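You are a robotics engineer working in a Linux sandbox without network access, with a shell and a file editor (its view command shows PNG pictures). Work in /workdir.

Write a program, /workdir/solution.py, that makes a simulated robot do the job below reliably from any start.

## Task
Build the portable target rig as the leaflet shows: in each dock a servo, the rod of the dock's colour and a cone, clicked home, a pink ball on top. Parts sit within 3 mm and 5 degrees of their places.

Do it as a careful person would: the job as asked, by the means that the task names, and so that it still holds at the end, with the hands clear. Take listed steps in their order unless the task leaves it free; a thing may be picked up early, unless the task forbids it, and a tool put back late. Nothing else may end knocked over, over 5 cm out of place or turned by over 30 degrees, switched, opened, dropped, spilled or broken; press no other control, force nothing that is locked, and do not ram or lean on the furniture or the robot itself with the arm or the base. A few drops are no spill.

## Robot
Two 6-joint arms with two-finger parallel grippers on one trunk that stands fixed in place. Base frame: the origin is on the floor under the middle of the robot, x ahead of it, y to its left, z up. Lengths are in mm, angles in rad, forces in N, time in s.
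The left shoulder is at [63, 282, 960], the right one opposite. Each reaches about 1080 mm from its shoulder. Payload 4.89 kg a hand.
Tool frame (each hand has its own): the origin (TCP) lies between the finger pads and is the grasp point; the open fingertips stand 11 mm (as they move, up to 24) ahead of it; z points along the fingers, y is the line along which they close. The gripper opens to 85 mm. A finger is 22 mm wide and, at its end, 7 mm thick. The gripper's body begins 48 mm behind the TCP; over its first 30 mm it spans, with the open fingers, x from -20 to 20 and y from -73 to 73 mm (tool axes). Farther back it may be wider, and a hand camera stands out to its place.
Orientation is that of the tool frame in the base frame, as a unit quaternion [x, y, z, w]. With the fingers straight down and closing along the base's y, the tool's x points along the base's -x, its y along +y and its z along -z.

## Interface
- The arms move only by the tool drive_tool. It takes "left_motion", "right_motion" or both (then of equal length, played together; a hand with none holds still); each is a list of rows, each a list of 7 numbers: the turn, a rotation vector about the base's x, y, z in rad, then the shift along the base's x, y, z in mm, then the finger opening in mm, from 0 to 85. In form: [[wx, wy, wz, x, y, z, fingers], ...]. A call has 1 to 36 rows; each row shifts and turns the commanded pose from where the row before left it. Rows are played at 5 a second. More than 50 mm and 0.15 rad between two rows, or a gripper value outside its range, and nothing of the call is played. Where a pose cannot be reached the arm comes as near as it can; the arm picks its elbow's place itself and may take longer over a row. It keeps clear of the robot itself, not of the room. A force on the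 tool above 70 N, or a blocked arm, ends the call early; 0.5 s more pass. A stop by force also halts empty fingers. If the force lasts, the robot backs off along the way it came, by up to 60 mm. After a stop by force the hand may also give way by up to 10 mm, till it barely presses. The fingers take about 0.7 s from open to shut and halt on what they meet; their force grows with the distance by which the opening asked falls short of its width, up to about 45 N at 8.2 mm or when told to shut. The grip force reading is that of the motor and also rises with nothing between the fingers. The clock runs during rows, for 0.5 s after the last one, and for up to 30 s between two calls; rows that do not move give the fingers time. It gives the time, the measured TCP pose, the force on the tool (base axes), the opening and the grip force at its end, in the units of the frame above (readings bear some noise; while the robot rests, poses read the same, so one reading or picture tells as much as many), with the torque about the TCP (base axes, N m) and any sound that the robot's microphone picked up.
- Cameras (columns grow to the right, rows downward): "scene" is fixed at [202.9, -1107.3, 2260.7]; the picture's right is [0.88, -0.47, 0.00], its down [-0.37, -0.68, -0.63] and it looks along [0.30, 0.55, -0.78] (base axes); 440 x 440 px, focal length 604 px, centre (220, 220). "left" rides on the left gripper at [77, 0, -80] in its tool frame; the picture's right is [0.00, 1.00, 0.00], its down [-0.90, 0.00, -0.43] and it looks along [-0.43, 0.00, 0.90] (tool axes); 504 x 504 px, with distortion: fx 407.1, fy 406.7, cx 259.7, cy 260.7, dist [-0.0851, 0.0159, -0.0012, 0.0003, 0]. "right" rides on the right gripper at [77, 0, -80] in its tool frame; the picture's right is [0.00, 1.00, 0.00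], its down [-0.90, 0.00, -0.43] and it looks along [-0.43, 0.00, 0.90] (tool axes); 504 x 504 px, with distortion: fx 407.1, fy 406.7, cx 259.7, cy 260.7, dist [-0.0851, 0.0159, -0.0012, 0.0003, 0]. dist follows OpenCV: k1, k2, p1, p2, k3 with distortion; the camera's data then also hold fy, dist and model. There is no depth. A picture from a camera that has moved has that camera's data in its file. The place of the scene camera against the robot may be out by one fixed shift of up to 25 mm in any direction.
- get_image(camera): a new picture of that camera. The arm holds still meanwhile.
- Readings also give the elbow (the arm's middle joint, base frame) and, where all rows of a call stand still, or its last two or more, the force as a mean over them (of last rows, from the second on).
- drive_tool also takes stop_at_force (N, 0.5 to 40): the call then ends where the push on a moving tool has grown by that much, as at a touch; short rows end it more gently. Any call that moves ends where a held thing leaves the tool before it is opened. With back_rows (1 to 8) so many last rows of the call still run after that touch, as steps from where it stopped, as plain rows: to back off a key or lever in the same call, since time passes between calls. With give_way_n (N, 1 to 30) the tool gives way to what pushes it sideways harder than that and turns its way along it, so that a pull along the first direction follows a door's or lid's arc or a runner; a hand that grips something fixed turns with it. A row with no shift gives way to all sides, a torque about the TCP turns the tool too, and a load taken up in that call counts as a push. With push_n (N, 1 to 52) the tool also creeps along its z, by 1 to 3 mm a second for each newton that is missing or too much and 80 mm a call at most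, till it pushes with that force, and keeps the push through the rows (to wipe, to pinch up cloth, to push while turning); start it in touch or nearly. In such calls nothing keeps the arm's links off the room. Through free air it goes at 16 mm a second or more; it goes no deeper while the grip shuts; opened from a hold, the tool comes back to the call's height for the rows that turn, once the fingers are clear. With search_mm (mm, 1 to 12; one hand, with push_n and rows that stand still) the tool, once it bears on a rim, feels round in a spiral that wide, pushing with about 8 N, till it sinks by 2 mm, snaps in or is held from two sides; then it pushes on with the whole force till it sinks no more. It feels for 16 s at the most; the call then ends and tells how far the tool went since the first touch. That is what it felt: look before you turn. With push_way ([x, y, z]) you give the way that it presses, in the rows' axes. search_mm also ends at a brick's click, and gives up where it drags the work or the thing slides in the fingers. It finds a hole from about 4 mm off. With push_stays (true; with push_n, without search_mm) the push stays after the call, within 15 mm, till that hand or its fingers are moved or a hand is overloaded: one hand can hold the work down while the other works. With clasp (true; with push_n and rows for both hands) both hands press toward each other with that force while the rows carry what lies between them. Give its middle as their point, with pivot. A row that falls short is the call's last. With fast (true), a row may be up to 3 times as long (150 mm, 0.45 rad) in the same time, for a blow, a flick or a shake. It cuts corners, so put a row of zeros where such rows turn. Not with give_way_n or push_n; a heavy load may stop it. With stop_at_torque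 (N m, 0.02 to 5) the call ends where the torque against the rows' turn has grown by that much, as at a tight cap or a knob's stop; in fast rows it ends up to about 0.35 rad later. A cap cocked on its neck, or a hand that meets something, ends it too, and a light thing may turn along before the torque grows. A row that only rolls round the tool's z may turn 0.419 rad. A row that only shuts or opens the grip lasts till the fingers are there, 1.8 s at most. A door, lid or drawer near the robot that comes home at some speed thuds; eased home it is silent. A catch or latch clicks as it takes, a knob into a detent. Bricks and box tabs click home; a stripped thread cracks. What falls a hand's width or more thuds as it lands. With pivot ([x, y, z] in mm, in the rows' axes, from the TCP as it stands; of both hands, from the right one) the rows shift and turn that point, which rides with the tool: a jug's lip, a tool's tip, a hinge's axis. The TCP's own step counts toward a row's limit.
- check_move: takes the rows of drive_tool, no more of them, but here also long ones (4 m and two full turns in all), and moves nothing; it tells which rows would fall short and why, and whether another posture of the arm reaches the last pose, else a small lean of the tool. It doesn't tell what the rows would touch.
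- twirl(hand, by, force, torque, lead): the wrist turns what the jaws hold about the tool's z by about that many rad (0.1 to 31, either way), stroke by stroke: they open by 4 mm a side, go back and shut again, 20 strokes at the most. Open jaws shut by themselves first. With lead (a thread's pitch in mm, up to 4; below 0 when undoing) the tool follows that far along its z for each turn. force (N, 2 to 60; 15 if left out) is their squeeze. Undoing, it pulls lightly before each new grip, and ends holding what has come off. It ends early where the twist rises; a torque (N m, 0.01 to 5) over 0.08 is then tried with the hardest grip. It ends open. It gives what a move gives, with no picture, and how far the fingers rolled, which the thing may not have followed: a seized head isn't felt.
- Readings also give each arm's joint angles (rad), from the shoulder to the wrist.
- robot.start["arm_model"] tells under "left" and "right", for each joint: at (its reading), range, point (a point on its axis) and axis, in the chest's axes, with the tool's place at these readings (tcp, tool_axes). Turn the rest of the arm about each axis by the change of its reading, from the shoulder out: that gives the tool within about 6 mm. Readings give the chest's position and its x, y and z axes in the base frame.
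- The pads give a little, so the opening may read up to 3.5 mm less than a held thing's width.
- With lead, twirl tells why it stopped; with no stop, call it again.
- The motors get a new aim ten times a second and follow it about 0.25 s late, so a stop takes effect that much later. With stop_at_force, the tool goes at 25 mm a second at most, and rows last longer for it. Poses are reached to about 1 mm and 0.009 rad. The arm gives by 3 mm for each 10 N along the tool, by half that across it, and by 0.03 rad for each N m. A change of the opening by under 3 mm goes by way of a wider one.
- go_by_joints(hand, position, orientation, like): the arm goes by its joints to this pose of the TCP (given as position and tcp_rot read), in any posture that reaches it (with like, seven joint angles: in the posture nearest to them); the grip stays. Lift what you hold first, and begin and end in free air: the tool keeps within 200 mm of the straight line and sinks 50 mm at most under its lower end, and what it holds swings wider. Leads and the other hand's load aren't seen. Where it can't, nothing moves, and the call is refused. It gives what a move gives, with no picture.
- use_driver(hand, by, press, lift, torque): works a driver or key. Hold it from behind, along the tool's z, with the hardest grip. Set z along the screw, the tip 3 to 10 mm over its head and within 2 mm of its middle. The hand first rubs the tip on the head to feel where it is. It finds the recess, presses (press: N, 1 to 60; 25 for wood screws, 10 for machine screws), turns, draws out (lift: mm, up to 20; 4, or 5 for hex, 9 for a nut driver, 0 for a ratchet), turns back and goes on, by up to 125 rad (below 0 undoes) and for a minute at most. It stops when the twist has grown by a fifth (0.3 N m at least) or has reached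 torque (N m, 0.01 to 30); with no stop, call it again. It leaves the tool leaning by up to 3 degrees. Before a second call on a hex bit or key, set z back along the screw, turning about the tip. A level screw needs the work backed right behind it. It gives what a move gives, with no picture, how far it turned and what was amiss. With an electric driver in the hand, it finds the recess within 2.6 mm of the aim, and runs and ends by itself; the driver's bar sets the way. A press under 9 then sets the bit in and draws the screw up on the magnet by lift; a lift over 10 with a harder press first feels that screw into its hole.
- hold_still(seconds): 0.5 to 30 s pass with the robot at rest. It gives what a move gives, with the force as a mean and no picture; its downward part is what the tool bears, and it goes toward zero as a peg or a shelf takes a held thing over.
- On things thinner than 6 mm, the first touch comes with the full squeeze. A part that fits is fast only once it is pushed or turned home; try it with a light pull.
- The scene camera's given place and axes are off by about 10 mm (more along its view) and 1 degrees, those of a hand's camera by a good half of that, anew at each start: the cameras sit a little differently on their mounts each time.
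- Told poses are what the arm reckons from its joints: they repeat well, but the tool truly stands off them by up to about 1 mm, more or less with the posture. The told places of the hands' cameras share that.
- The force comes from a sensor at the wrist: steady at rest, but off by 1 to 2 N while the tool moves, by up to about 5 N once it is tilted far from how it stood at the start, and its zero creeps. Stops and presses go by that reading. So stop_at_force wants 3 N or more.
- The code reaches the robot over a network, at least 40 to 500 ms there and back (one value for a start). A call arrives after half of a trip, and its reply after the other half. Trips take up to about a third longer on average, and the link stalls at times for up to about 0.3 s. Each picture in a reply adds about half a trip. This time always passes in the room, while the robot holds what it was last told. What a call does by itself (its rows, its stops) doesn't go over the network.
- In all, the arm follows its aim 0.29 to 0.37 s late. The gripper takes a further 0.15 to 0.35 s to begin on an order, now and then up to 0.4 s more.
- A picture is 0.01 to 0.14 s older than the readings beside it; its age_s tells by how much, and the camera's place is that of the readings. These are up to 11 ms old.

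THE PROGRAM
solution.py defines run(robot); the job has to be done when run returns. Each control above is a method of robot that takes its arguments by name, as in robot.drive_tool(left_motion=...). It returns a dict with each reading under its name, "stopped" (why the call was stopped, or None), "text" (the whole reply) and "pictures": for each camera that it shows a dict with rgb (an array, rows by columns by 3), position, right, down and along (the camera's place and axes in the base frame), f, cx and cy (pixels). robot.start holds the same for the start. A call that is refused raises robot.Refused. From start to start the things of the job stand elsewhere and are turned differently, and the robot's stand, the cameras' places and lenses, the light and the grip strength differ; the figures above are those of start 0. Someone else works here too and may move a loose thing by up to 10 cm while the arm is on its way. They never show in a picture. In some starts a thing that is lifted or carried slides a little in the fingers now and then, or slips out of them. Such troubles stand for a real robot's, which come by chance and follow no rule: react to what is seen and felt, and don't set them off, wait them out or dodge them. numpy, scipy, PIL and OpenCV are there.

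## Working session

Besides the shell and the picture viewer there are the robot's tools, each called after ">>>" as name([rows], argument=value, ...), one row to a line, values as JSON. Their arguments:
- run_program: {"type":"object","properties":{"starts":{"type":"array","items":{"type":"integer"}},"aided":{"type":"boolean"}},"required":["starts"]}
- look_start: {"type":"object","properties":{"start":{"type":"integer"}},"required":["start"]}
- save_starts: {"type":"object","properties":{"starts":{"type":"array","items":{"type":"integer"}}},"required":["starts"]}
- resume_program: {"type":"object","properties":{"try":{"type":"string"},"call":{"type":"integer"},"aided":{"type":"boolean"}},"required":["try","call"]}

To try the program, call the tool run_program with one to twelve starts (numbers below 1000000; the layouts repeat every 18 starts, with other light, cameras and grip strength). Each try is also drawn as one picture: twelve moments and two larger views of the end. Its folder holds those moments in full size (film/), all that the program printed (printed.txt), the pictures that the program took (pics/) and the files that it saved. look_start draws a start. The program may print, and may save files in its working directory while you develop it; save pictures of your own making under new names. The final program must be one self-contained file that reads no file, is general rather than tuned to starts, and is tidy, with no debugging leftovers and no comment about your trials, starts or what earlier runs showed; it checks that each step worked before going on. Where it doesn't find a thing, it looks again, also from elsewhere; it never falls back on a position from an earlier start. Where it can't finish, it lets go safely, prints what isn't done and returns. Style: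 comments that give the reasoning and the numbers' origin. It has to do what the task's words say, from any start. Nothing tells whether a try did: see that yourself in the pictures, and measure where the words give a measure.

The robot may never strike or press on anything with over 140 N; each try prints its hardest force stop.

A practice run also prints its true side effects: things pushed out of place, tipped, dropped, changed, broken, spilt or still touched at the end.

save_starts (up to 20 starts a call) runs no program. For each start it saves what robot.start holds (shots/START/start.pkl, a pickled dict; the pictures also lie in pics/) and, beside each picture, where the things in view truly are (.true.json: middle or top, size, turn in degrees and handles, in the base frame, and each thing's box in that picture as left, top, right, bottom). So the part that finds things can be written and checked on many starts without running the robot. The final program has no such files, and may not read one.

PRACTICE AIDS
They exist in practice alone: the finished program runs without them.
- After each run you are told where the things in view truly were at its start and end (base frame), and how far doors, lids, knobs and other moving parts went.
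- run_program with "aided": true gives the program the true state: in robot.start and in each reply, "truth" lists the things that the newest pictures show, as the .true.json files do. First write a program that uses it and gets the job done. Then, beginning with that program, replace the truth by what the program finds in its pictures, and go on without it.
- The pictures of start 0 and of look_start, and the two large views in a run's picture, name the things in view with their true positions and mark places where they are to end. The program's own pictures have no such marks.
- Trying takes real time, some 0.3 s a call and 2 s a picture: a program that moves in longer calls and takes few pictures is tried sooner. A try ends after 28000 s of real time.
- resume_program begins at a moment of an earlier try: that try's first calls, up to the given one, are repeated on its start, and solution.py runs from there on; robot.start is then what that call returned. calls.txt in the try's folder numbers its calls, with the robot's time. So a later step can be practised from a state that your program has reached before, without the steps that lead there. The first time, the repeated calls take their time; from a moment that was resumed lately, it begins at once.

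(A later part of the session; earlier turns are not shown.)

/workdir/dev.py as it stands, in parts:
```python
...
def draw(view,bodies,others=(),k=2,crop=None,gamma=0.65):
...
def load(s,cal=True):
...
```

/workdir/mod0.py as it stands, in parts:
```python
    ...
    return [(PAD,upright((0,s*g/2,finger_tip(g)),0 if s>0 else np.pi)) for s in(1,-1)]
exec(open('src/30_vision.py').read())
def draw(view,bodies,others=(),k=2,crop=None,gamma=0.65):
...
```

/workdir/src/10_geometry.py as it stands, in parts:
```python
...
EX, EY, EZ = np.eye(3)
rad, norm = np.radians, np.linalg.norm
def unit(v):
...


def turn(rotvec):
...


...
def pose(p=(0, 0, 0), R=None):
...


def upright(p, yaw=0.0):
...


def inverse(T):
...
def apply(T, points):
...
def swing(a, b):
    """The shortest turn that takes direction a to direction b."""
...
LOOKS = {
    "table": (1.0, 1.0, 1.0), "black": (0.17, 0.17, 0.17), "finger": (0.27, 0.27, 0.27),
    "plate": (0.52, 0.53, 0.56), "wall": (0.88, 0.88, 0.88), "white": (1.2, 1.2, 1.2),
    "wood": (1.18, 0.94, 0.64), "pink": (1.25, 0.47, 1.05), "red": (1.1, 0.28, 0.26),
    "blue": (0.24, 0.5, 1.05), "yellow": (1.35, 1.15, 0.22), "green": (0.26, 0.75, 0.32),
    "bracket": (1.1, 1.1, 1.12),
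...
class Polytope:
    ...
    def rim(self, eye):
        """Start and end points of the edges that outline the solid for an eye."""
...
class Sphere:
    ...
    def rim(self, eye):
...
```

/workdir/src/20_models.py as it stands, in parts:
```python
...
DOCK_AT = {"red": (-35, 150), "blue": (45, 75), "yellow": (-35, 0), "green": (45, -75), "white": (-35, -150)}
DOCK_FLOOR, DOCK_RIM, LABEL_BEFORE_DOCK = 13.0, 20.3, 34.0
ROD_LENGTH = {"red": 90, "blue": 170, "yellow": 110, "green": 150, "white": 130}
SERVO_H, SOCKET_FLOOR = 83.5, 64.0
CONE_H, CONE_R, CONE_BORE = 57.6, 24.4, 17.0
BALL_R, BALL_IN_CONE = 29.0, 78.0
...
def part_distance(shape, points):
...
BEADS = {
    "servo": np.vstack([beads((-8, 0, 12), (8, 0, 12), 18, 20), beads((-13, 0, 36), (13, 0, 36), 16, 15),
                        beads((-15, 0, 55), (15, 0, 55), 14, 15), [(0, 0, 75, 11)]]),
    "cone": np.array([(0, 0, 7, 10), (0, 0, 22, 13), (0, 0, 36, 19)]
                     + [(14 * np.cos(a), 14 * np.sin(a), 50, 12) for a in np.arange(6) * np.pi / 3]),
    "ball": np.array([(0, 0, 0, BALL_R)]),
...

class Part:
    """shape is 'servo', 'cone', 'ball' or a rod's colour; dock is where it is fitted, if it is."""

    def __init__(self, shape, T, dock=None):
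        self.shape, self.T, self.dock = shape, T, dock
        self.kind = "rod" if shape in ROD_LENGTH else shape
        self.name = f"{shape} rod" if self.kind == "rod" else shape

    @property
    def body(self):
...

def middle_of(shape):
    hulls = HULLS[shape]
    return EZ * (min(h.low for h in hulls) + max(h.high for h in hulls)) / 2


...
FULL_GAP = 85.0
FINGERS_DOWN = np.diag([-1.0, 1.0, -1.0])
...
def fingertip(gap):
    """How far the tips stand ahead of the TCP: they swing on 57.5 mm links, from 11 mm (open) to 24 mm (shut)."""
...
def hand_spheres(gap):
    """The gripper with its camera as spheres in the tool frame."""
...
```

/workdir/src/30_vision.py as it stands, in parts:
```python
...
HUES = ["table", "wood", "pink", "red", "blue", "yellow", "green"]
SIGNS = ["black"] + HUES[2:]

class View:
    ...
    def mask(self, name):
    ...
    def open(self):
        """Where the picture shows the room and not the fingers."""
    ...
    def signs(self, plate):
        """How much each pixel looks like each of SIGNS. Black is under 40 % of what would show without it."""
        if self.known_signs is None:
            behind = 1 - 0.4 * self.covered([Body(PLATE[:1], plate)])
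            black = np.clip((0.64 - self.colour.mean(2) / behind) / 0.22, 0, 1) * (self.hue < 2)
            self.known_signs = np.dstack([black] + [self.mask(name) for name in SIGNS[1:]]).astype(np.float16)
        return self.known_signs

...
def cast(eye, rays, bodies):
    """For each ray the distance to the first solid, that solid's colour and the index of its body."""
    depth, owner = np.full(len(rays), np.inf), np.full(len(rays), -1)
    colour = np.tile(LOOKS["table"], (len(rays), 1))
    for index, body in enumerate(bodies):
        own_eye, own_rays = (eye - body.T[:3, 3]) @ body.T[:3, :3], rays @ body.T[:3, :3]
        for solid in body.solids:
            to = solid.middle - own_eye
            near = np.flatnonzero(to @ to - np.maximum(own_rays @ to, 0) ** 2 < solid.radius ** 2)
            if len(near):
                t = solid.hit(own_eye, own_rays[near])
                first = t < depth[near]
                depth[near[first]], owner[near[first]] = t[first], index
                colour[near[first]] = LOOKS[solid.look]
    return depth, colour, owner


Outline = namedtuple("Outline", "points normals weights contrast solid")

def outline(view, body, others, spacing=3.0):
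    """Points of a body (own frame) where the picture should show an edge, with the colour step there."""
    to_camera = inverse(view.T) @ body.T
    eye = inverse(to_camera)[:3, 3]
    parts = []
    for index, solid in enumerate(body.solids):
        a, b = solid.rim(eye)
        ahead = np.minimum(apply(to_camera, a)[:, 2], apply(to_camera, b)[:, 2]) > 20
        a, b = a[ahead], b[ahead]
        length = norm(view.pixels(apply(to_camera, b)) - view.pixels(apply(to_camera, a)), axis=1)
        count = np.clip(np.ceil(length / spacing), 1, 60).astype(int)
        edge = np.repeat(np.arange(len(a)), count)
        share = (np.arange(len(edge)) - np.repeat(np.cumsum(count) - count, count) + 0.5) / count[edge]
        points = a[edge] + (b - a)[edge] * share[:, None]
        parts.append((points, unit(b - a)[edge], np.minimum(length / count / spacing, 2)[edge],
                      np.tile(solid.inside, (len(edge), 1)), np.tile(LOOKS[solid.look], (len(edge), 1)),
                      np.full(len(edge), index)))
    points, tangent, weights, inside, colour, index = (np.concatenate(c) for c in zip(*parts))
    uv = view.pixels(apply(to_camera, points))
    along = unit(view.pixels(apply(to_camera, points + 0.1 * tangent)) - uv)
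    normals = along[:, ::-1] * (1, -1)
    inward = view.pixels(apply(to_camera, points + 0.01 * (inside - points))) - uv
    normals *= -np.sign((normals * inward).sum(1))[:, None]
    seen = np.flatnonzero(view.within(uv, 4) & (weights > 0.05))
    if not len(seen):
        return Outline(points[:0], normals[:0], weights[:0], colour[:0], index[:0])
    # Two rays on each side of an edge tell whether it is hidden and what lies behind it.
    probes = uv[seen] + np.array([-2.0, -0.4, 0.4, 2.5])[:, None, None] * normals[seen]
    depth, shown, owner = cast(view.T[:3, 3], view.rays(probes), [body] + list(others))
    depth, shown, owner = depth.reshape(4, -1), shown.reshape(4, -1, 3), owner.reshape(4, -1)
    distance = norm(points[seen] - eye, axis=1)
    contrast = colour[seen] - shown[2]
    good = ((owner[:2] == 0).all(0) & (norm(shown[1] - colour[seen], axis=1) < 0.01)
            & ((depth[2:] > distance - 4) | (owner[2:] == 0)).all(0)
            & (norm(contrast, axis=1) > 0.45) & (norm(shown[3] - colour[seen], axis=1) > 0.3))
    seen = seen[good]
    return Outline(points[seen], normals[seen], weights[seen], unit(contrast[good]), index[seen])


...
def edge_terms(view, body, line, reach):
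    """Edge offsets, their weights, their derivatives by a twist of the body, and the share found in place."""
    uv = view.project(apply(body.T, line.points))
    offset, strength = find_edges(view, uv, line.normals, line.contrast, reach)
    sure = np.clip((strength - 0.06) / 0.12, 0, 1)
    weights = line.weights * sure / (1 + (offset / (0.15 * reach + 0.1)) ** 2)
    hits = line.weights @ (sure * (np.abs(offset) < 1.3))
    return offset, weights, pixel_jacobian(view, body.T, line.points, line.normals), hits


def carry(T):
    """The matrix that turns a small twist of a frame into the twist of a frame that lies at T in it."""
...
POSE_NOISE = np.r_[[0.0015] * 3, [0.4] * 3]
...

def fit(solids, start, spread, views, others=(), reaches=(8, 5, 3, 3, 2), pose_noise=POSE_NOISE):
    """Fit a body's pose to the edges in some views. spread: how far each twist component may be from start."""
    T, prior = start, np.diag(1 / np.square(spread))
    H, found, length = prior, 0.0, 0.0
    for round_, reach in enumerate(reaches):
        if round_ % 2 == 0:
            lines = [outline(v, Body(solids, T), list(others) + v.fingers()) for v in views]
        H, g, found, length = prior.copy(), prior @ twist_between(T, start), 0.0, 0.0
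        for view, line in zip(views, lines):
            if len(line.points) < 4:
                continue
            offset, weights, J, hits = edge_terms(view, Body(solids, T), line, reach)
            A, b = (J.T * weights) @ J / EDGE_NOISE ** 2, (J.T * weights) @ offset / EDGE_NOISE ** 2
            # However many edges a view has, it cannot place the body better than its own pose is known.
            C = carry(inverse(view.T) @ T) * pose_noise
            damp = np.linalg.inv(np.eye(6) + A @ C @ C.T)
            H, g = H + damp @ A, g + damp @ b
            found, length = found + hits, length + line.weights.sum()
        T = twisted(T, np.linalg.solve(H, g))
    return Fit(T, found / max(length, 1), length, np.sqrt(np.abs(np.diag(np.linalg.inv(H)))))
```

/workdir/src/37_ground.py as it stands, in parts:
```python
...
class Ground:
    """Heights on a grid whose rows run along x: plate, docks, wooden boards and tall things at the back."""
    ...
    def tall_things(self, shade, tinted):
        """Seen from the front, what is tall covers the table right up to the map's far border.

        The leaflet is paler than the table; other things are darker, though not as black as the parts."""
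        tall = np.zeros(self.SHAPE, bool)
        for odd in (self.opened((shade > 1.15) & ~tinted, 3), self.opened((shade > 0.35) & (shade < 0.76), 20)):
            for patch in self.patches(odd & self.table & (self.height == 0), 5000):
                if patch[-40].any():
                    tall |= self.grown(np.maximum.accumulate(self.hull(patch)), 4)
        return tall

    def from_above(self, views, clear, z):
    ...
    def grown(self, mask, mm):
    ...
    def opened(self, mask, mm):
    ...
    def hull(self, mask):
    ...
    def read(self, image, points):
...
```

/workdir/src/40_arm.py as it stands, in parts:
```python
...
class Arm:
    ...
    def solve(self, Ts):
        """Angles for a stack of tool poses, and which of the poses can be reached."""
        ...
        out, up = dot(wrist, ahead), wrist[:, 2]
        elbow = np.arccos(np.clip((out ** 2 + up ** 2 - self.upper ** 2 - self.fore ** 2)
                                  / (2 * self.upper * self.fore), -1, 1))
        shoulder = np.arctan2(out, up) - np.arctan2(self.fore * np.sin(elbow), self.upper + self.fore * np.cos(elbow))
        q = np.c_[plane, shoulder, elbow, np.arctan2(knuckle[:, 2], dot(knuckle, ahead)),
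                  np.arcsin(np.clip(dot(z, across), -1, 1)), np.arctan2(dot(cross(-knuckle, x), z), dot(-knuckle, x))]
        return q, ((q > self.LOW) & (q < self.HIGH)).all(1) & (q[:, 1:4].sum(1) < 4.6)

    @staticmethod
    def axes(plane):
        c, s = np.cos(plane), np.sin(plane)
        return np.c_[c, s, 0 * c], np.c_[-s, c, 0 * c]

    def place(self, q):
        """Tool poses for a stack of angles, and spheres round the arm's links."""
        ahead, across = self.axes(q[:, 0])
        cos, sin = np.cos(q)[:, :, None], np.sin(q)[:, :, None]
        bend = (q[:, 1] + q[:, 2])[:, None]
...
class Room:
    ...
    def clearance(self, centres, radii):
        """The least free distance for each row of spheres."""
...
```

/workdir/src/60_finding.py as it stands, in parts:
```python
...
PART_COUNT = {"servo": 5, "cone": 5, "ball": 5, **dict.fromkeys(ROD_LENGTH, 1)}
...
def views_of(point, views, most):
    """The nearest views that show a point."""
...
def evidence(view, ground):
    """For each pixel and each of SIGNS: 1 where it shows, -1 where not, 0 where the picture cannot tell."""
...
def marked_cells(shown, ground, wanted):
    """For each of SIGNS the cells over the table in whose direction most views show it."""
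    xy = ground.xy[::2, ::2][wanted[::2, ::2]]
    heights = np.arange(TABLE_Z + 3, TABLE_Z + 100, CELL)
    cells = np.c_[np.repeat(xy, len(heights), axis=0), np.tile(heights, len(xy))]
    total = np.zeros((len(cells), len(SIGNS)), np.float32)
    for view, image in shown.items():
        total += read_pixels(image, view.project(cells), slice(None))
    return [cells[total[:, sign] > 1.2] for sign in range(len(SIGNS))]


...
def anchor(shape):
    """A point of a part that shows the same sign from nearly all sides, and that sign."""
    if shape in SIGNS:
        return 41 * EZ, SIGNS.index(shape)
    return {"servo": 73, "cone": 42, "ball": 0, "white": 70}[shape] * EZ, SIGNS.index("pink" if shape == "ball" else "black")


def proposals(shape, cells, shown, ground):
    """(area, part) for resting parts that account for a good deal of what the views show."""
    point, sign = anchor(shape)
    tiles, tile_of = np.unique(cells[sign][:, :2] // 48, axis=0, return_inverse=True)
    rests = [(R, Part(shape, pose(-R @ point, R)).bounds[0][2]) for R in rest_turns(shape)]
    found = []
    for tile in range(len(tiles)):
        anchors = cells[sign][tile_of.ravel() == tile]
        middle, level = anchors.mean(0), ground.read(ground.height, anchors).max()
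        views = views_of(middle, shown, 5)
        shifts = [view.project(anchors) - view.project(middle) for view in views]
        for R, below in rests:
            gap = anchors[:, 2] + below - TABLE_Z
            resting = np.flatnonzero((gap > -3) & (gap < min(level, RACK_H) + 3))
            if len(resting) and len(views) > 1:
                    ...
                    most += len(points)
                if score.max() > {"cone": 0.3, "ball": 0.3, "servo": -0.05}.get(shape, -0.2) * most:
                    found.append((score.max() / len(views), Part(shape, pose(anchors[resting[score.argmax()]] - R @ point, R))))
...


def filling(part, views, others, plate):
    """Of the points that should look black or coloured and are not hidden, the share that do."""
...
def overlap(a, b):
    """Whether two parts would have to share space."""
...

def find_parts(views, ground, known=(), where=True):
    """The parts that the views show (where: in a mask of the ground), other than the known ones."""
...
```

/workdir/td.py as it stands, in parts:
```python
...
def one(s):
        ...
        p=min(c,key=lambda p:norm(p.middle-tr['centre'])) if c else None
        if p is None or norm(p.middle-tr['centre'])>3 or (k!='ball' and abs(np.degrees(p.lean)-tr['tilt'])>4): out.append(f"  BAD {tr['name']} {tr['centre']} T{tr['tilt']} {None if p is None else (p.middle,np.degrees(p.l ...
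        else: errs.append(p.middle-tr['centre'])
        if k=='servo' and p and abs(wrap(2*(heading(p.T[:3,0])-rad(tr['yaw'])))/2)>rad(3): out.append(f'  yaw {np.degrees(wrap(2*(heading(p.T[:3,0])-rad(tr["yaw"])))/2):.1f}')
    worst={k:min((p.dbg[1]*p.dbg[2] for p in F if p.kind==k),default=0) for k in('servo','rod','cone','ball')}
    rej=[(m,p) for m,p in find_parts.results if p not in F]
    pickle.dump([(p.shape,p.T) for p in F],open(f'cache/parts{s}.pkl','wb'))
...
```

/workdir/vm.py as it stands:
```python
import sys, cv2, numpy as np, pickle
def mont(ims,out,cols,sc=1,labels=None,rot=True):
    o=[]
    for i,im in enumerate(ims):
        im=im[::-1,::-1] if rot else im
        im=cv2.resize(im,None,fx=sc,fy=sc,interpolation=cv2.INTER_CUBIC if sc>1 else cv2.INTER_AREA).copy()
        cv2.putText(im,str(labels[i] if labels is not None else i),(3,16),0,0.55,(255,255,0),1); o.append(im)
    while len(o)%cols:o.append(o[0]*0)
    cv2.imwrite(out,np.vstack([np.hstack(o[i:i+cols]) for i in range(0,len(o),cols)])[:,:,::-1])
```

View /workdir/v/a.png

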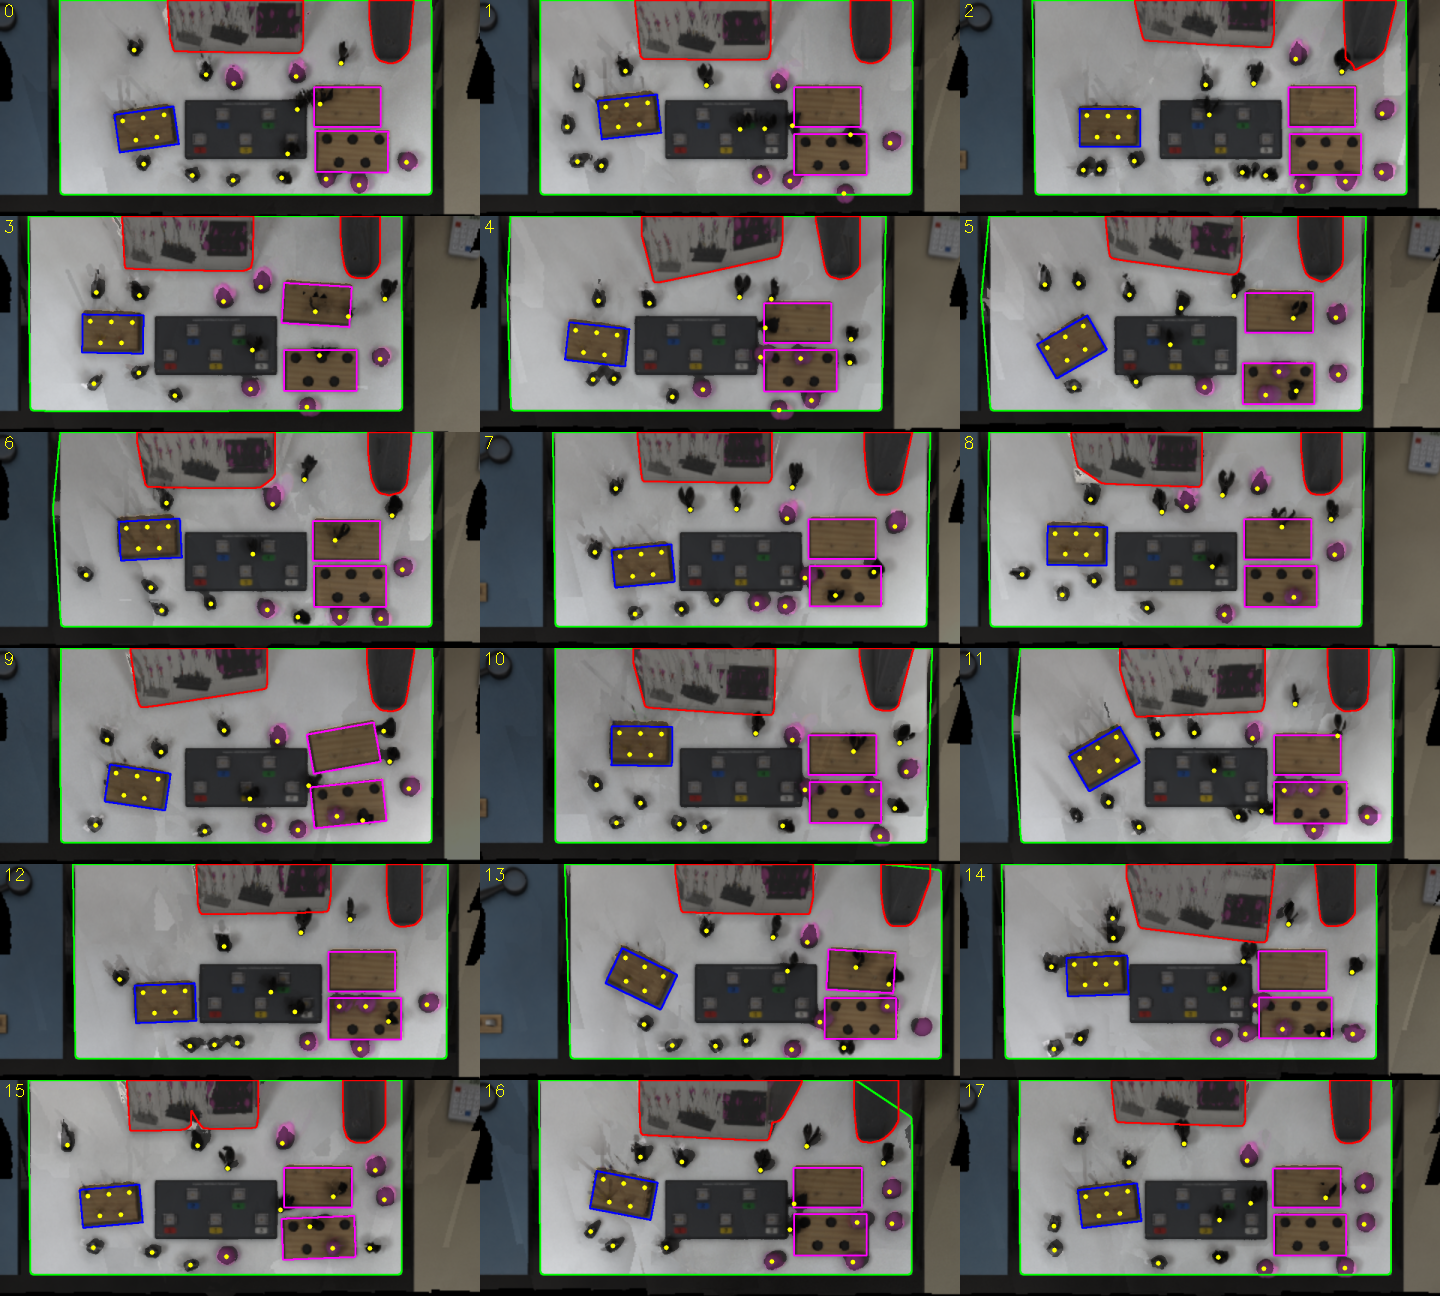

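```bash
cd /workdir && python3 - <<'E'
p='src/37_ground.py'; s=open(p).read()
s=s.replace('''                    tall |= self.grown(np.maximum.accumulate(self.hull(patch)), 4)
        return tall
''','''                    tall |= self.grown(np.maximum.accumulate(self.hull(patch)), 4)
        return ~self.opened(~tall, 25)
''')
open(p,'w').write(s)

p='src/30_vision.py'; s=open(p).read()
s=s.replace('''def fit(solids, start, spread, views, others=(), reaches=(8, 5, 3, 3, 2), pose_noise=POSE_NOISE):
    """Fit a body's pose to the edges in some views. spread: how far each twist component may be from start."""
    T, prior = start, np.diag(1 / np.square(spread))
''','''def fit(solids, start, spread, about, views, others=(), reaches=(8, 5, 3, 3, 2)):
    """Fit a body's pose to the edges in some views.

    spread tells how far it may be turned and shifted from start, in the frame that has the pose about."""
    C = carry(inverse(start) @ about)
    T, prior = start, (C.T / np.square(spread)) @ C
''').replace("* pose_noise","* POSE_NOISE")
open(p,'w').write(s)

p='src/60_finding.py'; s=open(p).read()
s=s[:s.index("def find_parts(")]+'''def settled(part):
    """A part that seems to lean a little stands upright: it could not rest like that."""
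    if part.lean > 0.1:
        return part
    R = swing(part.T[:3, 2], EZ) @ part.T[:3, :3]
    return Part(part.shape, pose(part.middle - R @ middle_of(part.shape), R))


def find_parts(views, ground, known=()):
    """The parts that the views show, other than the known ones.

    A guess's merit is the share of its edges that are found times the share of its faces that look right.
    A wrong guess stays under about 0.55; a rod, which is glossy and thin, seldom gets more than 0.7."""
    shown = {view: evidence(view, ground) for view in views}
    cells = marked_cells(shown, ground, ground.table & ground.grown(ground.height < ground.TALL, 30))
    for part in known:
        cells = [c[part_distance(part.shape, apply(inverse(part.T), c)) > 5] for c in cells]
    wanted = {shape: count - sum(part.shape == shape for part in known) for shape, count in PART_COUNT.items()}
    queue = [entry for shape in wanted if wanted[shape] > 0 for entry in proposals(shape, cells, shown, ground)]
    tried, results, sure = [], [], list(known)
    for _, guess in sorted(queue, key=lambda entry: -entry[0]):
        alike = sum(other.shape == guess.shape and abs(other.lean - guess.lean) < 0.3
                    and norm(other.middle - guess.middle) < 30 for other in tried)
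        if (alike >= 3
                or sum(part.shape == guess.shape for part in sure) >= PART_COUNT[guess.shape]
                or any(overlap(guess, part) for part in sure)):
            continue
        tried.append(guess)
        seen_by = views_of(guess.middle, views, 7)
        others = ground.bodies + [part.body for part in sure if norm(part.middle - guess.middle) < 200]
        spread = np.r_[[1e-4 if guess.kind == "ball" else 0.15] * 3, [5] * 3]
        result = fit(guess.body.solids, guess.T, spread, pose(guess.middle), seen_by, others, (6, 5, 4, 3, 2, 2))
        part = Part(guess.shape, result.T)
        merit = result.quality * filling(part, seen_by, others, ground.plate)
        results.append((merit, part))
        if merit > (0.6 if part.kind == "rod" else 0.7) and not any(overlap(part, other) for other in sure):
            sure.append(part)
    found = []
    for merit, part in sorted(results, key=lambda entry: -entry[0]):
        if merit > 0.42 and wanted[part.shape] > 0 and not any(overlap(part, other) for other in [*known, *found]):
            wanted[part.shape] -= 1
            found.append(part)
    find_parts.results = results
    return [settled(part) for part in found]
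'''
open(p,'w').write(s)
s=open('td.py').read()
s=s.replace("(p.middle,np.degrees(p.lean),np.array(p.dbg))","(p.middle,np.degrees(p.lean))").replace("worst={k:min((p.dbg[1]*p.dbg[2] for p in F if p.kind==k),default=0) for k in('servo','rod','cone','ball')}","merit=lambda p:max(m for m,q in find_parts.results if q.shape==p.shape and norm(q.middle-p.middle)<.01)\n    worst={k:min((merit(p) for p in F if p.kind==k),default=0) for k in('servo','rod','cone','ball')}").replace("if p not in F]","if not any(overlap(p,q) for q in F)]")
open('td.py','w').write(s)
E
cat > src/45_grips.py <<'E'


# ---------------------------------------------------------------------------
# Choosing grips
# ---------------------------------------------------------------------------
# T is the tool's pose in the part's frame; width is the part's between the pads.
Grip = namedtuple("Grip", "T width cost")
FINGER_ROOM, BACK_OFF = 8.0, 70.0
# How far a part must rise to be well clear of a hole, a dock or a socket.
LIFT = {"servo": 30.0, "rod": 42.0, "cone": 36.0, "ball": 40.0}


def kind_of(shape):
    return "rod" if shape in ROD_LENGTH else shape


def opening_for(grip):
    return min(grip.width + 2 * FINGER_ROOM, FULL_GAP)


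def backed(tools, mm):
    return tools @ pose(-mm * EZ)


def raised(tools, mm):
    return pose(mm * EZ) @ tools


@cache
def grips(shape):
    """The ways to hold a part, with the tool tilted against the part's axis by up to 90 degrees.

    Best is a tilt of about 25 degrees with the camera beneath: it then sees the part and its seat from the side."""
    usual = (-56, -48, -40, -30, -15, 0, 12, 24, 32, 40, 48, 56, 64)
    steep = (-90, -75, 75, 90)
    # Height of the pinch on the axis, width, how far the fingertips reach past it, azimuths, tilts, cost.
    if shape == "servo":
        ways = [(36, 26.8, 12, [0], usual, 0), (45, 47.8, 14, [90], usual, 0),
                (36, 26.8, 12, [0], steep, 1), (45, 47.8, 9, [90], steep + (-60, 60), 1),
                (78, 15.5, 8, range(0, 180, 15), (-48, -32, 24, 32, 40, 48, 56), 4)]
    elif shape == "cone":
        ways = [(53.7, 2 * CONE_R, 15, [0], usual + steep, 0)]
    elif shape == "ball":
        ways = [(0, 2 * BALL_R, 12, [0], [0], 0)]
    else:
        top = ROD_LENGTH[shape]
        ways = [(43, 13, 12, [0], usual, 0), (max(top - 60, 72), 8, 12, [0], usual, 0.7),
                (top - 22, 8, 12, [0], usual, 1.5), (43, 13, 3, [0], steep, 3)]
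    found = []
    for height, width, depth, azimuths, tilts, cost in ways:
        for azimuth, tilt in itertools.product(azimuths, tilts):
            R = turn(rad(azimuth) * EZ) @ turn(-rad(tilt) * EY) @ FINGERS_DOWN
            grip = Grip(pose(height * EZ - (fingertip(width) - depth) * R[:, 2], R), width,
                        cost + ((abs(tilt) - 25) / 30) ** 2 + (tilt < 0))
            spheres = hand_spheres(opening_for(grip))
            on_the_way = apply(grip.T, spheres[:, :3] - np.arange(0, BACK_OFF, 10)[:, None, None] * EZ)
            if (part_distance(shape, on_the_way) - spheres[:, 3]).min() > 2:
                found.append(grip)
    return found


@cache
def symmetries(shape):
    """Turns of a part that leave it as it is, and what each costs: a ball is best taken from above."""
    about_z = [turn(a * EZ) for a in np.arange(0, 2 * np.pi, np.pi if shape == "servo" else np.pi / 12)]
    tilts = (-45, -30, -15, 0, 12, 24, 32, 40, 48, 56) if shape == "ball" else (0,)
    turns = [(pose(R=R @ turn(-rad(tilt) * EY)), ((abs(tilt) - 15) / 30) ** 2 + (tilt < 0))
             for R in about_z for tilt in tilts]
    return np.array([T for T, _ in turns]), np.array([cost for _, cost in turns])


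def carried_spheres(shape, grip):
    part = BEADS[shape]
    return np.vstack([hand_spheres(grip.width), np.c_[apply(inverse(grip.T), part[:, :3]), part[:, 3]]])


def rate(arm, room, shape, grip, T):
    """What it costs to use a grip on a part at T (inf if it cannot be done), and T turned by the best symmetry.

    Taking and putting are the same way, run in opposite directions: the open hand goes along its own axis,
    and the shut hand straight up or down."""
    turns, cost = symmetries(shape)
    poses, lift = T @ turns, LIFT[kind_of(shape)]
    tools, wide, shut = poses @ grip.T, hand_spheres(opening_for(grip)), hand_spheres(grip.width)
    stops = [(tools, wide), (backed(tools, BACK_OFF), wide), (raised(tools, lift), carried_spheres(shape, grip)),
             (tools, shut), (raised(tools, lift / 2), shut), *((backed(tools, mm), wide) for mm in (15, 32, 50))]
    left, least, strain = np.arange(len(tools)), np.full(len(tools), room.FAR), np.zeros(len(tools))
    for at, spheres in stops:
        q, reachable = arm.solve(at[left])
        left, q = left[reachable], q[reachable]
        if len(left):
            least[left] = np.minimum(least[left], room.clearance(*arm.spheres(q, spheres)))
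            strain[left] = np.maximum(strain[left], arm.strain(q))
            left = left[least[left] > 0.8]
        if not len(left):
            return np.inf, T
    total = cost[left] + strain[left] + 24 / np.minimum(least[left], 15)
    return total.min(), poses[left[total.argmin()]]
E
python3 - <<'E'
p='/workdir/src/40_arm.py'; s=open(p).read()
s=s.replace('''    @staticmethod
    def axes(plane):''','''    def strain(self, q):
        """A cost that grows toward the joints' limits, where there is no room left for corrections."""
        spare = np.minimum(q - self.LOW, self.HIGH - q)
        return 3 * (np.maximum(1 - spare / 0.3, 0) ** 2).sum(1) + 0.2 * q[:, 5] ** 2 + 0.7 * q[:, 4] ** 2

    @staticmethod
    def axes(plane):''')
open(p,'w').write(s)
p='/workdir/src/20_models.py'; s=open(p).read()
s=s.replace('''class Part:
''','''def kind_of(shape):
    return "rod" if shape in ROD_LENGTH else shape


class Part:
''').replace('''self.kind = "rod" if shape in ROD_LENGTH else shape''','self.kind = kind_of(shape)')
s=s.replace('''def middle_of(shape):''','''KINDS = ["servo", "rod", "cone", "ball"]


def seated(kind, dock, plate):
    """The part of this kind as it sits in a dock's tower. Each reaches down to the floor of its socket."""
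    rod_top = DOCK_FLOOR + SOCKET_FLOOR + ROD_LENGTH[dock]
    height = {"servo": DOCK_FLOOR, "rod": DOCK_FLOOR + SOCKET_FLOOR, "cone": rod_top - CONE_BORE,
              "ball": rod_top - CONE_BORE + BALL_IN_CONE}[kind]
    return Part(dock if kind == "rod" else kind, plate @ upright((*DOCK_AT[dock], height), np.pi / 2), dock)


def middle_of(shape):''')
open(p,'w').write(s)
p='/workdir/src/45_grips.py'; s=open(p).read()
s=s.replace('''def kind_of(shape):
    return "rod" if shape in ROD_LENGTH else shape


''','')
open(p,'w').write(s)
E
time python3 td.py
```

```text
0 n=20 fits=149 34s maxerr [1.18 1.28 1.53] worst [0.8  0.65 0.93 0.96] bestrej [(0.41, 'white'), (0.4, 'white')] leans []
1 n=20 fits=130 29s maxerr [1.31 1.03 1.61] worst [0.75 0.64 0.88 0.73] bestrej [(0.39, 'white'), (0.37, 'white')] leans [('cone', 67), ('cone', 62)]
2 n=20 fits=102 23s maxerr [0.88 1.23 1.75] worst [0.8  0.63 0.93 0.85] bestrej [(0.57, 'white'), (0.54, 'white')] leans []
3 n=20 fits=147 31s maxerr [0.85 0.8  1.77] worst [0.79 0.58 0.89 0.83] bestrej [(0.44, 'white'), (0.44, 'white')] leans []
4 n=20 fits=152 28s maxerr [1.03 1.33 2.06] worst [0.72 0.61 0.86 0.68] bestrej [(0.42, 'white'), (0.42, 'white')] leans [('cone', 64)]
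5 n=20 fits=234 32s maxerr [0.92 1.04 2.51] worst [0.69 0.61 0.87 0.93] bestrej [(0.42, 'white'), (0.42, 'white')] leans [('cone', 71), ('cone', 57)]
6 n=20 fits=95 19s maxerr [0.76 0.72 1.21] worst [0.71 0.69 0.96 0.88] bestrej [(0.46, 'white'), (0.45, 'white')] leans []
7 n=20 fits=186 28s maxerr [2.1  1.07 1.51] worst [0.65 0.61 0.83 0.92] bestrej [(0.47, 'white'), (0.46, 'white')] leans []
8 n=20 fits=121 25s maxerr [1.1  1.29 1.64] worst [0.74 0.65 0.93 0.91] bestrej [(0.4, 'white'), (0.39, 'white')] leans []
9 n=20 fits=108 22s maxerr [1.08 1.45 1.93] worst [0.8  0.71 0.86 0.93] bestrej [(0.35, 'white'), (0.34, 'white')] leans [('cone', 70)]
10 n=20 fits=98 20s maxerr [1.35 0.7  2.21] worst [0.72 0.75 0.96 0.84] bestrej [(0.32, 'white'), (0.27, 'servo')] leans []
11 n=20 fits=98 21s maxerr [1.39 1.01 2.08] worst [0.84 0.71 0.91 0.92] bestrej [(0.43, 'white'), (0.43, 'white')] leans []
12 n=20 fits=125 26s maxerr [0.86 1.13 2.32] worst [0.81 0.62 0.92 0.9 ] bestrej [(0.41, 'white'), (0.4, 'white')] leans []
13 n=19 fits=153 30s maxerr [1.08 0.68 2.17] worst [0.79 0.65 0.92 0.91] bestrej [(0.45, 'white'), (0.44, 'white')] leans []
  BAD target ball [711.0, -667.0, 769.0] T0 (array([ 783.2 , -558.46,  772.83]), np.float64(0.0))
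14 n=20 fits=109 27s maxerr [1.58 1.37 2.16] worst [0.81 0.72 0.91 0.91] bestrej [(0.35, 'white'), (0.34, 'white')] leans []
15 n=20 fits=165 34s maxerr [1.88 0.74 2.19] worst [0.75 0.6  0.86 0.93] bestrej [(0.37, 'white'), (0.36, 'white')] leans []
  BAD target ball [698.0, -309.0, 775.0] T10 (array([ 698.25, -309.29,  771.79]), np.float64(0.0))
16 n=20 fits=158 34s maxerr [0.83 1.39 2.01] worst [0.8  0.61 0.85 0.96] bestrej [(0.47, 'white'), (0.44, 'white')] leans [('cone', 61), ('white', 86)]
17 n=20 fits=105 22s maxerr [1.95 1.   1.82] worst [0.73 0.63 0.78 0.83] bestrej [(0.35, 'white'), (0.34, 'white')] leans []
real	4m23.796s
user	8m14.496s
sys	0m5.992s
```

```bash
cd /workdir && cat > t.py <<'E'
from dev import *
from multiprocessing import Pool
def one(s):
    V,P=load(s); G=Ground(V,P); F=find_parts(V,G); ims=[]; lab=[]
    R=sorted([e for e in find_parts.results if e[1].shape=='white'],key=lambda e:-e[0])
    shown=[]
    for m,p in R:
        if any(overlap(p,q) for q in shown): continue
        shown.append(p)
        for v in views_of(p.middle,V,7)[:3]:
            ims.append(draw(v,[p.body],G.bodies,1.5,(p.middle,130))); lab.append('%d %.2f %d,%d,%d l%d'%(s,m,*p.middle,np.degrees(p.lean)))
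        if len(shown)==4: break
    return ims,lab
with Pool(2) as pool: R=pool.map(one,[2,16])
mont(R[0][0]+R[1][0],'v/a.png',6,1,R[0][1]+R[1][1])
E
python3 t.py
```

```text
(no output)
```

View /workdir/v/a.png

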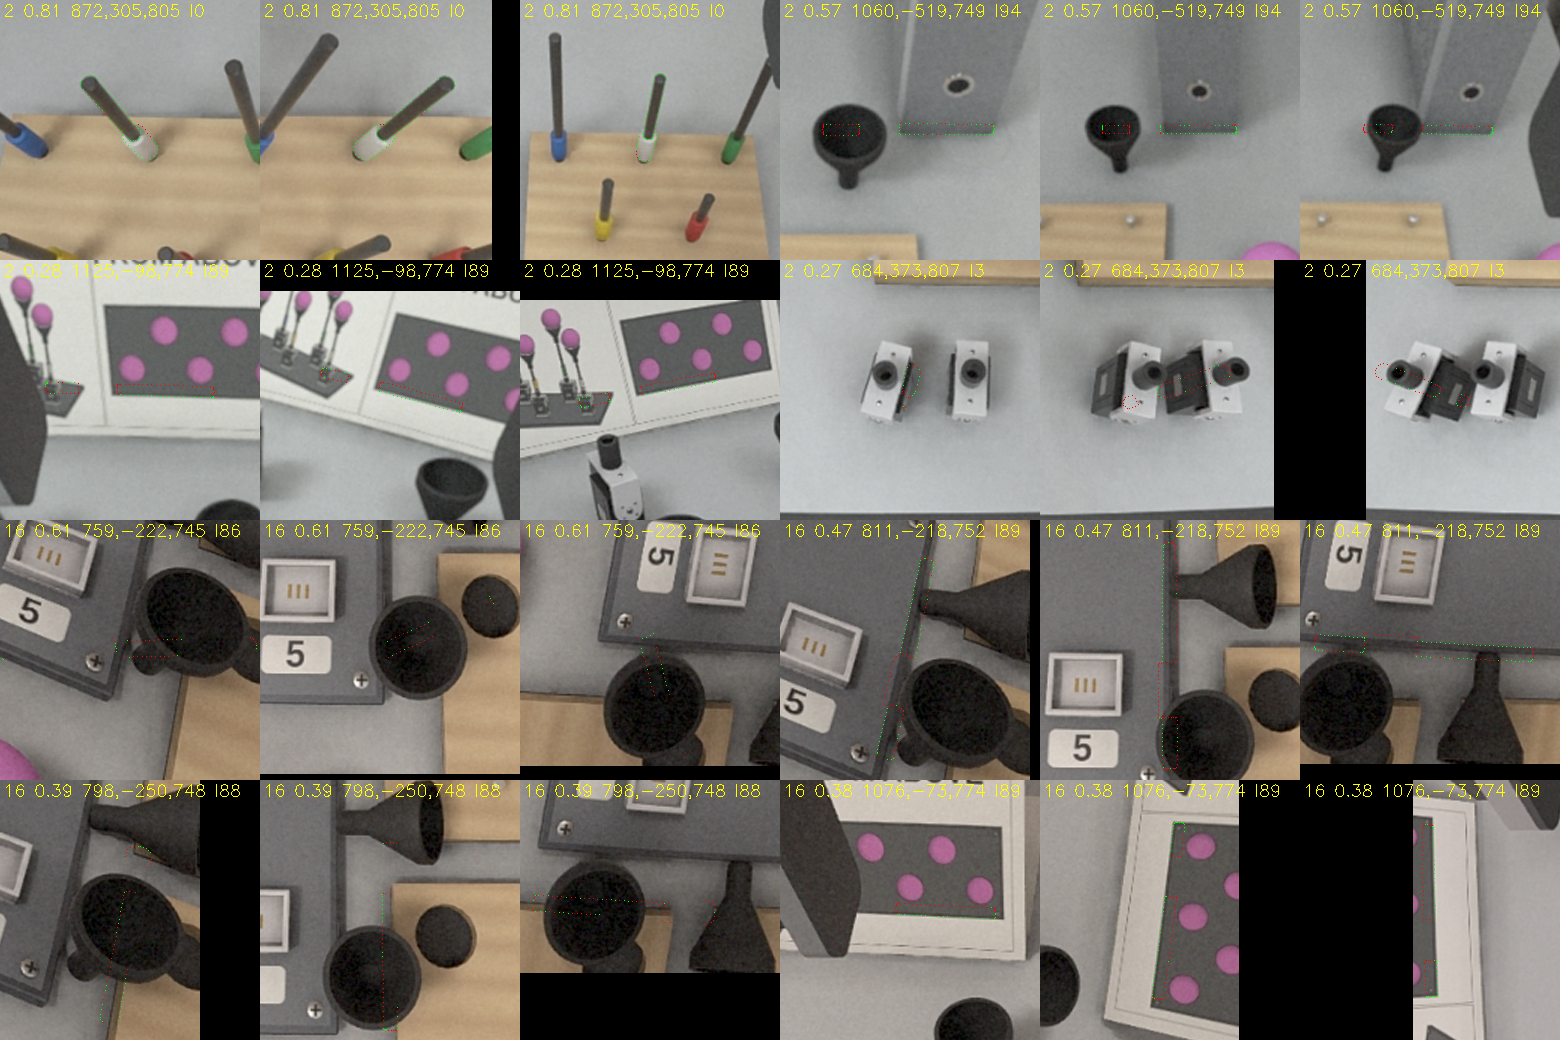

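```bash
cd /workdir && python3 - <<'E'
p='src/30_vision.py'; s=open(p).read()
s=s.replace('Outline = namedtuple("Outline", "points normals weights contrast solid")','Outline = namedtuple("Outline", "points normals weights contrast expected")')
s=s.replace('''    for index, solid in enumerate(body.solids):
        a, b = solid.rim(eye)''','''    for solid in body.solids:
        a, b = solid.rim(eye)''')
s=s.replace('''np.tile(LOOKS[solid.look], (len(edge), 1)),
                      np.full(len(edge), index)))
    points, tangent, weights, inside, colour, index =''','''np.tile(LOOKS[solid.look], (len(edge), 1))))
    points, tangent, weights, inside, colour =''')
s=s.replace("colour[:0], index[:0])","colour[:0], weights[:0])")
s=s.replace('''    seen = seen[good]
    return Outline(points[seen], normals[seen], weights[seen], unit(contrast[good]), index[seen])''','''    seen = seen[good]
    expected = norm(np.log((colour[seen] + 0.1) / (shown[2, good] + 0.1)), axis=1)
    return Outline(points[seen], normals[seen], weights[seen], unit(contrast[good]), expected)''')
s=s.replace("sure = np.clip((strength - 0.06) / 0.12, 0, 1)","sure = np.clip(strength / (0.05 + 0.06 * line.expected) - 1, 0, 1)")
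s=s.replace('SIGNS = ["black"] + HUES[2:]','SIGNS = ["black", "white"] + HUES[2:]')
s=s.replace('''            self.known_signs = np.dstack([black] + [self.mask(name) for name in SIGNS[1:]]).astype(np.float16)''','''            white = np.clip((self.colour.mean(2) - 0.5) / 0.2, 0, 1) * (self.hue < 2)
            self.known_signs = np.dstack([black, white] + [self.mask(name) for name in HUES[2:]]).astype(np.float16)''')
open(p,'w').write(s)
p='src/60_finding.py'; s=open(p).read()
s=s.replace('''    if shape in SIGNS:
        return 41''','''    if shape in HUES and shape in ROD_LENGTH:
        return 41''').replace("shape in HUES and shape in ROD_LENGTH","shape in HUES")
s=s.replace('''    """For each of SIGNS the cells over the table in whose direction most views show it."""''','''    """For each of SIGNS the cells over the table in whose direction most views show it (none for white: that is all)."""''')
s=s.replace("    return [cells[total[:, sign] > 1.2] for sign in range(len(SIGNS))]","    return [cells[(total[:, sign] > 1.2) & (name != \"white\")] for sign, name in enumerate(SIGNS)]")
s=s.replace('''{"cone": 0.3, "ball": 0.3, "servo": -0.05}.get(shape, -0.2)''','''{"cone": 0.3, "ball": 0.3, "servo": -0.05, "white": 0.15}.get(shape, -0.2)''')
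open(p,'w').write(s)
E
time python3 td.py
```

```text
0 n=20 fits=163 33s maxerr [1.26 1.25 1.53] worst [0.76 0.64 0.93 0.95] bestrej [(0.34, 'white'), (0.33, 'white')] leans []
1 n=20 fits=142 28s maxerr [1.32 1.02 1.6 ] worst [0.71 0.64 0.85 0.67] bestrej [(0.31, 'white'), (0.31, 'white')] leans [('cone', 67), ('cone', 62)]
2 n=20 fits=125 22s maxerr [0.88 1.26 1.69] worst [0.75 0.62 0.93 0.8 ] bestrej [(0.38, 'white'), (0.37, 'white')] leans []
3 n=20 fits=158 30s maxerr [0.85 0.8  1.77] worst [0.77 0.57 0.86 0.78] bestrej [(0.31, 'white'), (0.3, 'white')] leans []
4 n=20 fits=241 32s maxerr [1.04 1.34 2.13] worst [0.7  0.53 0.95 0.59] bestrej [(0.34, 'servo'), (0.3, 'white')] leans [('cone', 62)]
5 n=20 fits=247 31s maxerr [0.93 1.03 2.49] worst [0.67 0.58 0.84 0.91] bestrej [(0.31, 'servo'), (0.3, 'white')] leans [('cone', 71), ('cone', 57)]
6 n=20 fits=83 17s maxerr [0.76 0.73 1.2 ] worst [0.71 0.68 0.95 0.83] bestrej [(0.3, 'white'), (0.28, 'white')] leans []
7 n=20 fits=211 28s maxerr [2.14 1.06 1.61] worst [0.63 0.6  0.8  0.9 ] bestrej [(0.43, 'white'), (0.33, 'white')] leans []
8 n=20 fits=130 25s maxerr [1.11 1.29 1.68] worst [0.72 0.65 0.93 0.91] bestrej [(0.31, 'white'), (0.28, 'white')] leans []
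9 n=20 fits=138 22s maxerr [1.02 1.45 1.93] worst [0.78 0.67 0.84 0.93] bestrej [(0.49, 'white'), (0.47, 'white')] leans [('cone', 70)]
10 n=20 fits=149 22s maxerr [1.4  0.7  2.15] worst [0.69 0.73 0.96 0.79] bestrej [(0.34, 'white'), (0.34, 'white')] leans []
11 n=20 fits=95 18s maxerr [1.39 1.01 2.12] worst [0.82 0.7  0.89 0.91] bestrej [(0.33, 'white'), (0.33, 'white')] leans []
12 n=20 fits=125 21s maxerr [0.86 1.12 2.31] worst [0.77 0.62 0.87 0.91] bestrej [(0.41, 'white'), (0.35, 'white')] leans []
13 n=19 fits=146 26s maxerr [1.09 0.67 2.2 ] worst [0.74 0.63 0.92 0.9 ] bestrej [(0.33, 'white'), (0.3, 'white')] leans []
  BAD target ball [711.0, -667.0, 769.0] T0 (array([ 783.2 , -558.46,  772.8 ]), np.float64(0.0))
14 n=20 fits=106 22s maxerr [1.58 1.41 2.16] worst [0.78 0.72 0.91 0.9 ] bestrej [(0.33, 'white'), (0.28, 'white')] leans []
15 n=20 fits=174 30s maxerr [1.93 0.72 2.22] worst [0.73 0.57 0.83 0.93] bestrej [(0.35, 'white'), (0.33, 'white')] leans [('white', 90)]
  BAD target ball [698.0, -309.0, 775.0] T10 (array([ 698.25, -309.29,  771.79]), np.float64(0.0))
16 n=20 fits=191 33s maxerr [0.82 1.37 2.  ] worst [0.78 0.66 0.82 0.95] bestrej [(0.34, 'white'), (0.34, 'white')] leans [('cone', 61)]
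17 n=20 fits=168 27s maxerr [1.91 0.99 1.84] worst [0.7  0.63 0.94 0.77] bestrej [(0.31, 'white'), (0.3, 'white')] leans []
real	4m15.078s
user	7m57.584s
sys	0m5.659s
```

```bash
cd /workdir && sed -i 's/\[2,16\]/[15,9]/' t.py && python3 t.py
```

```text
(no output)
```

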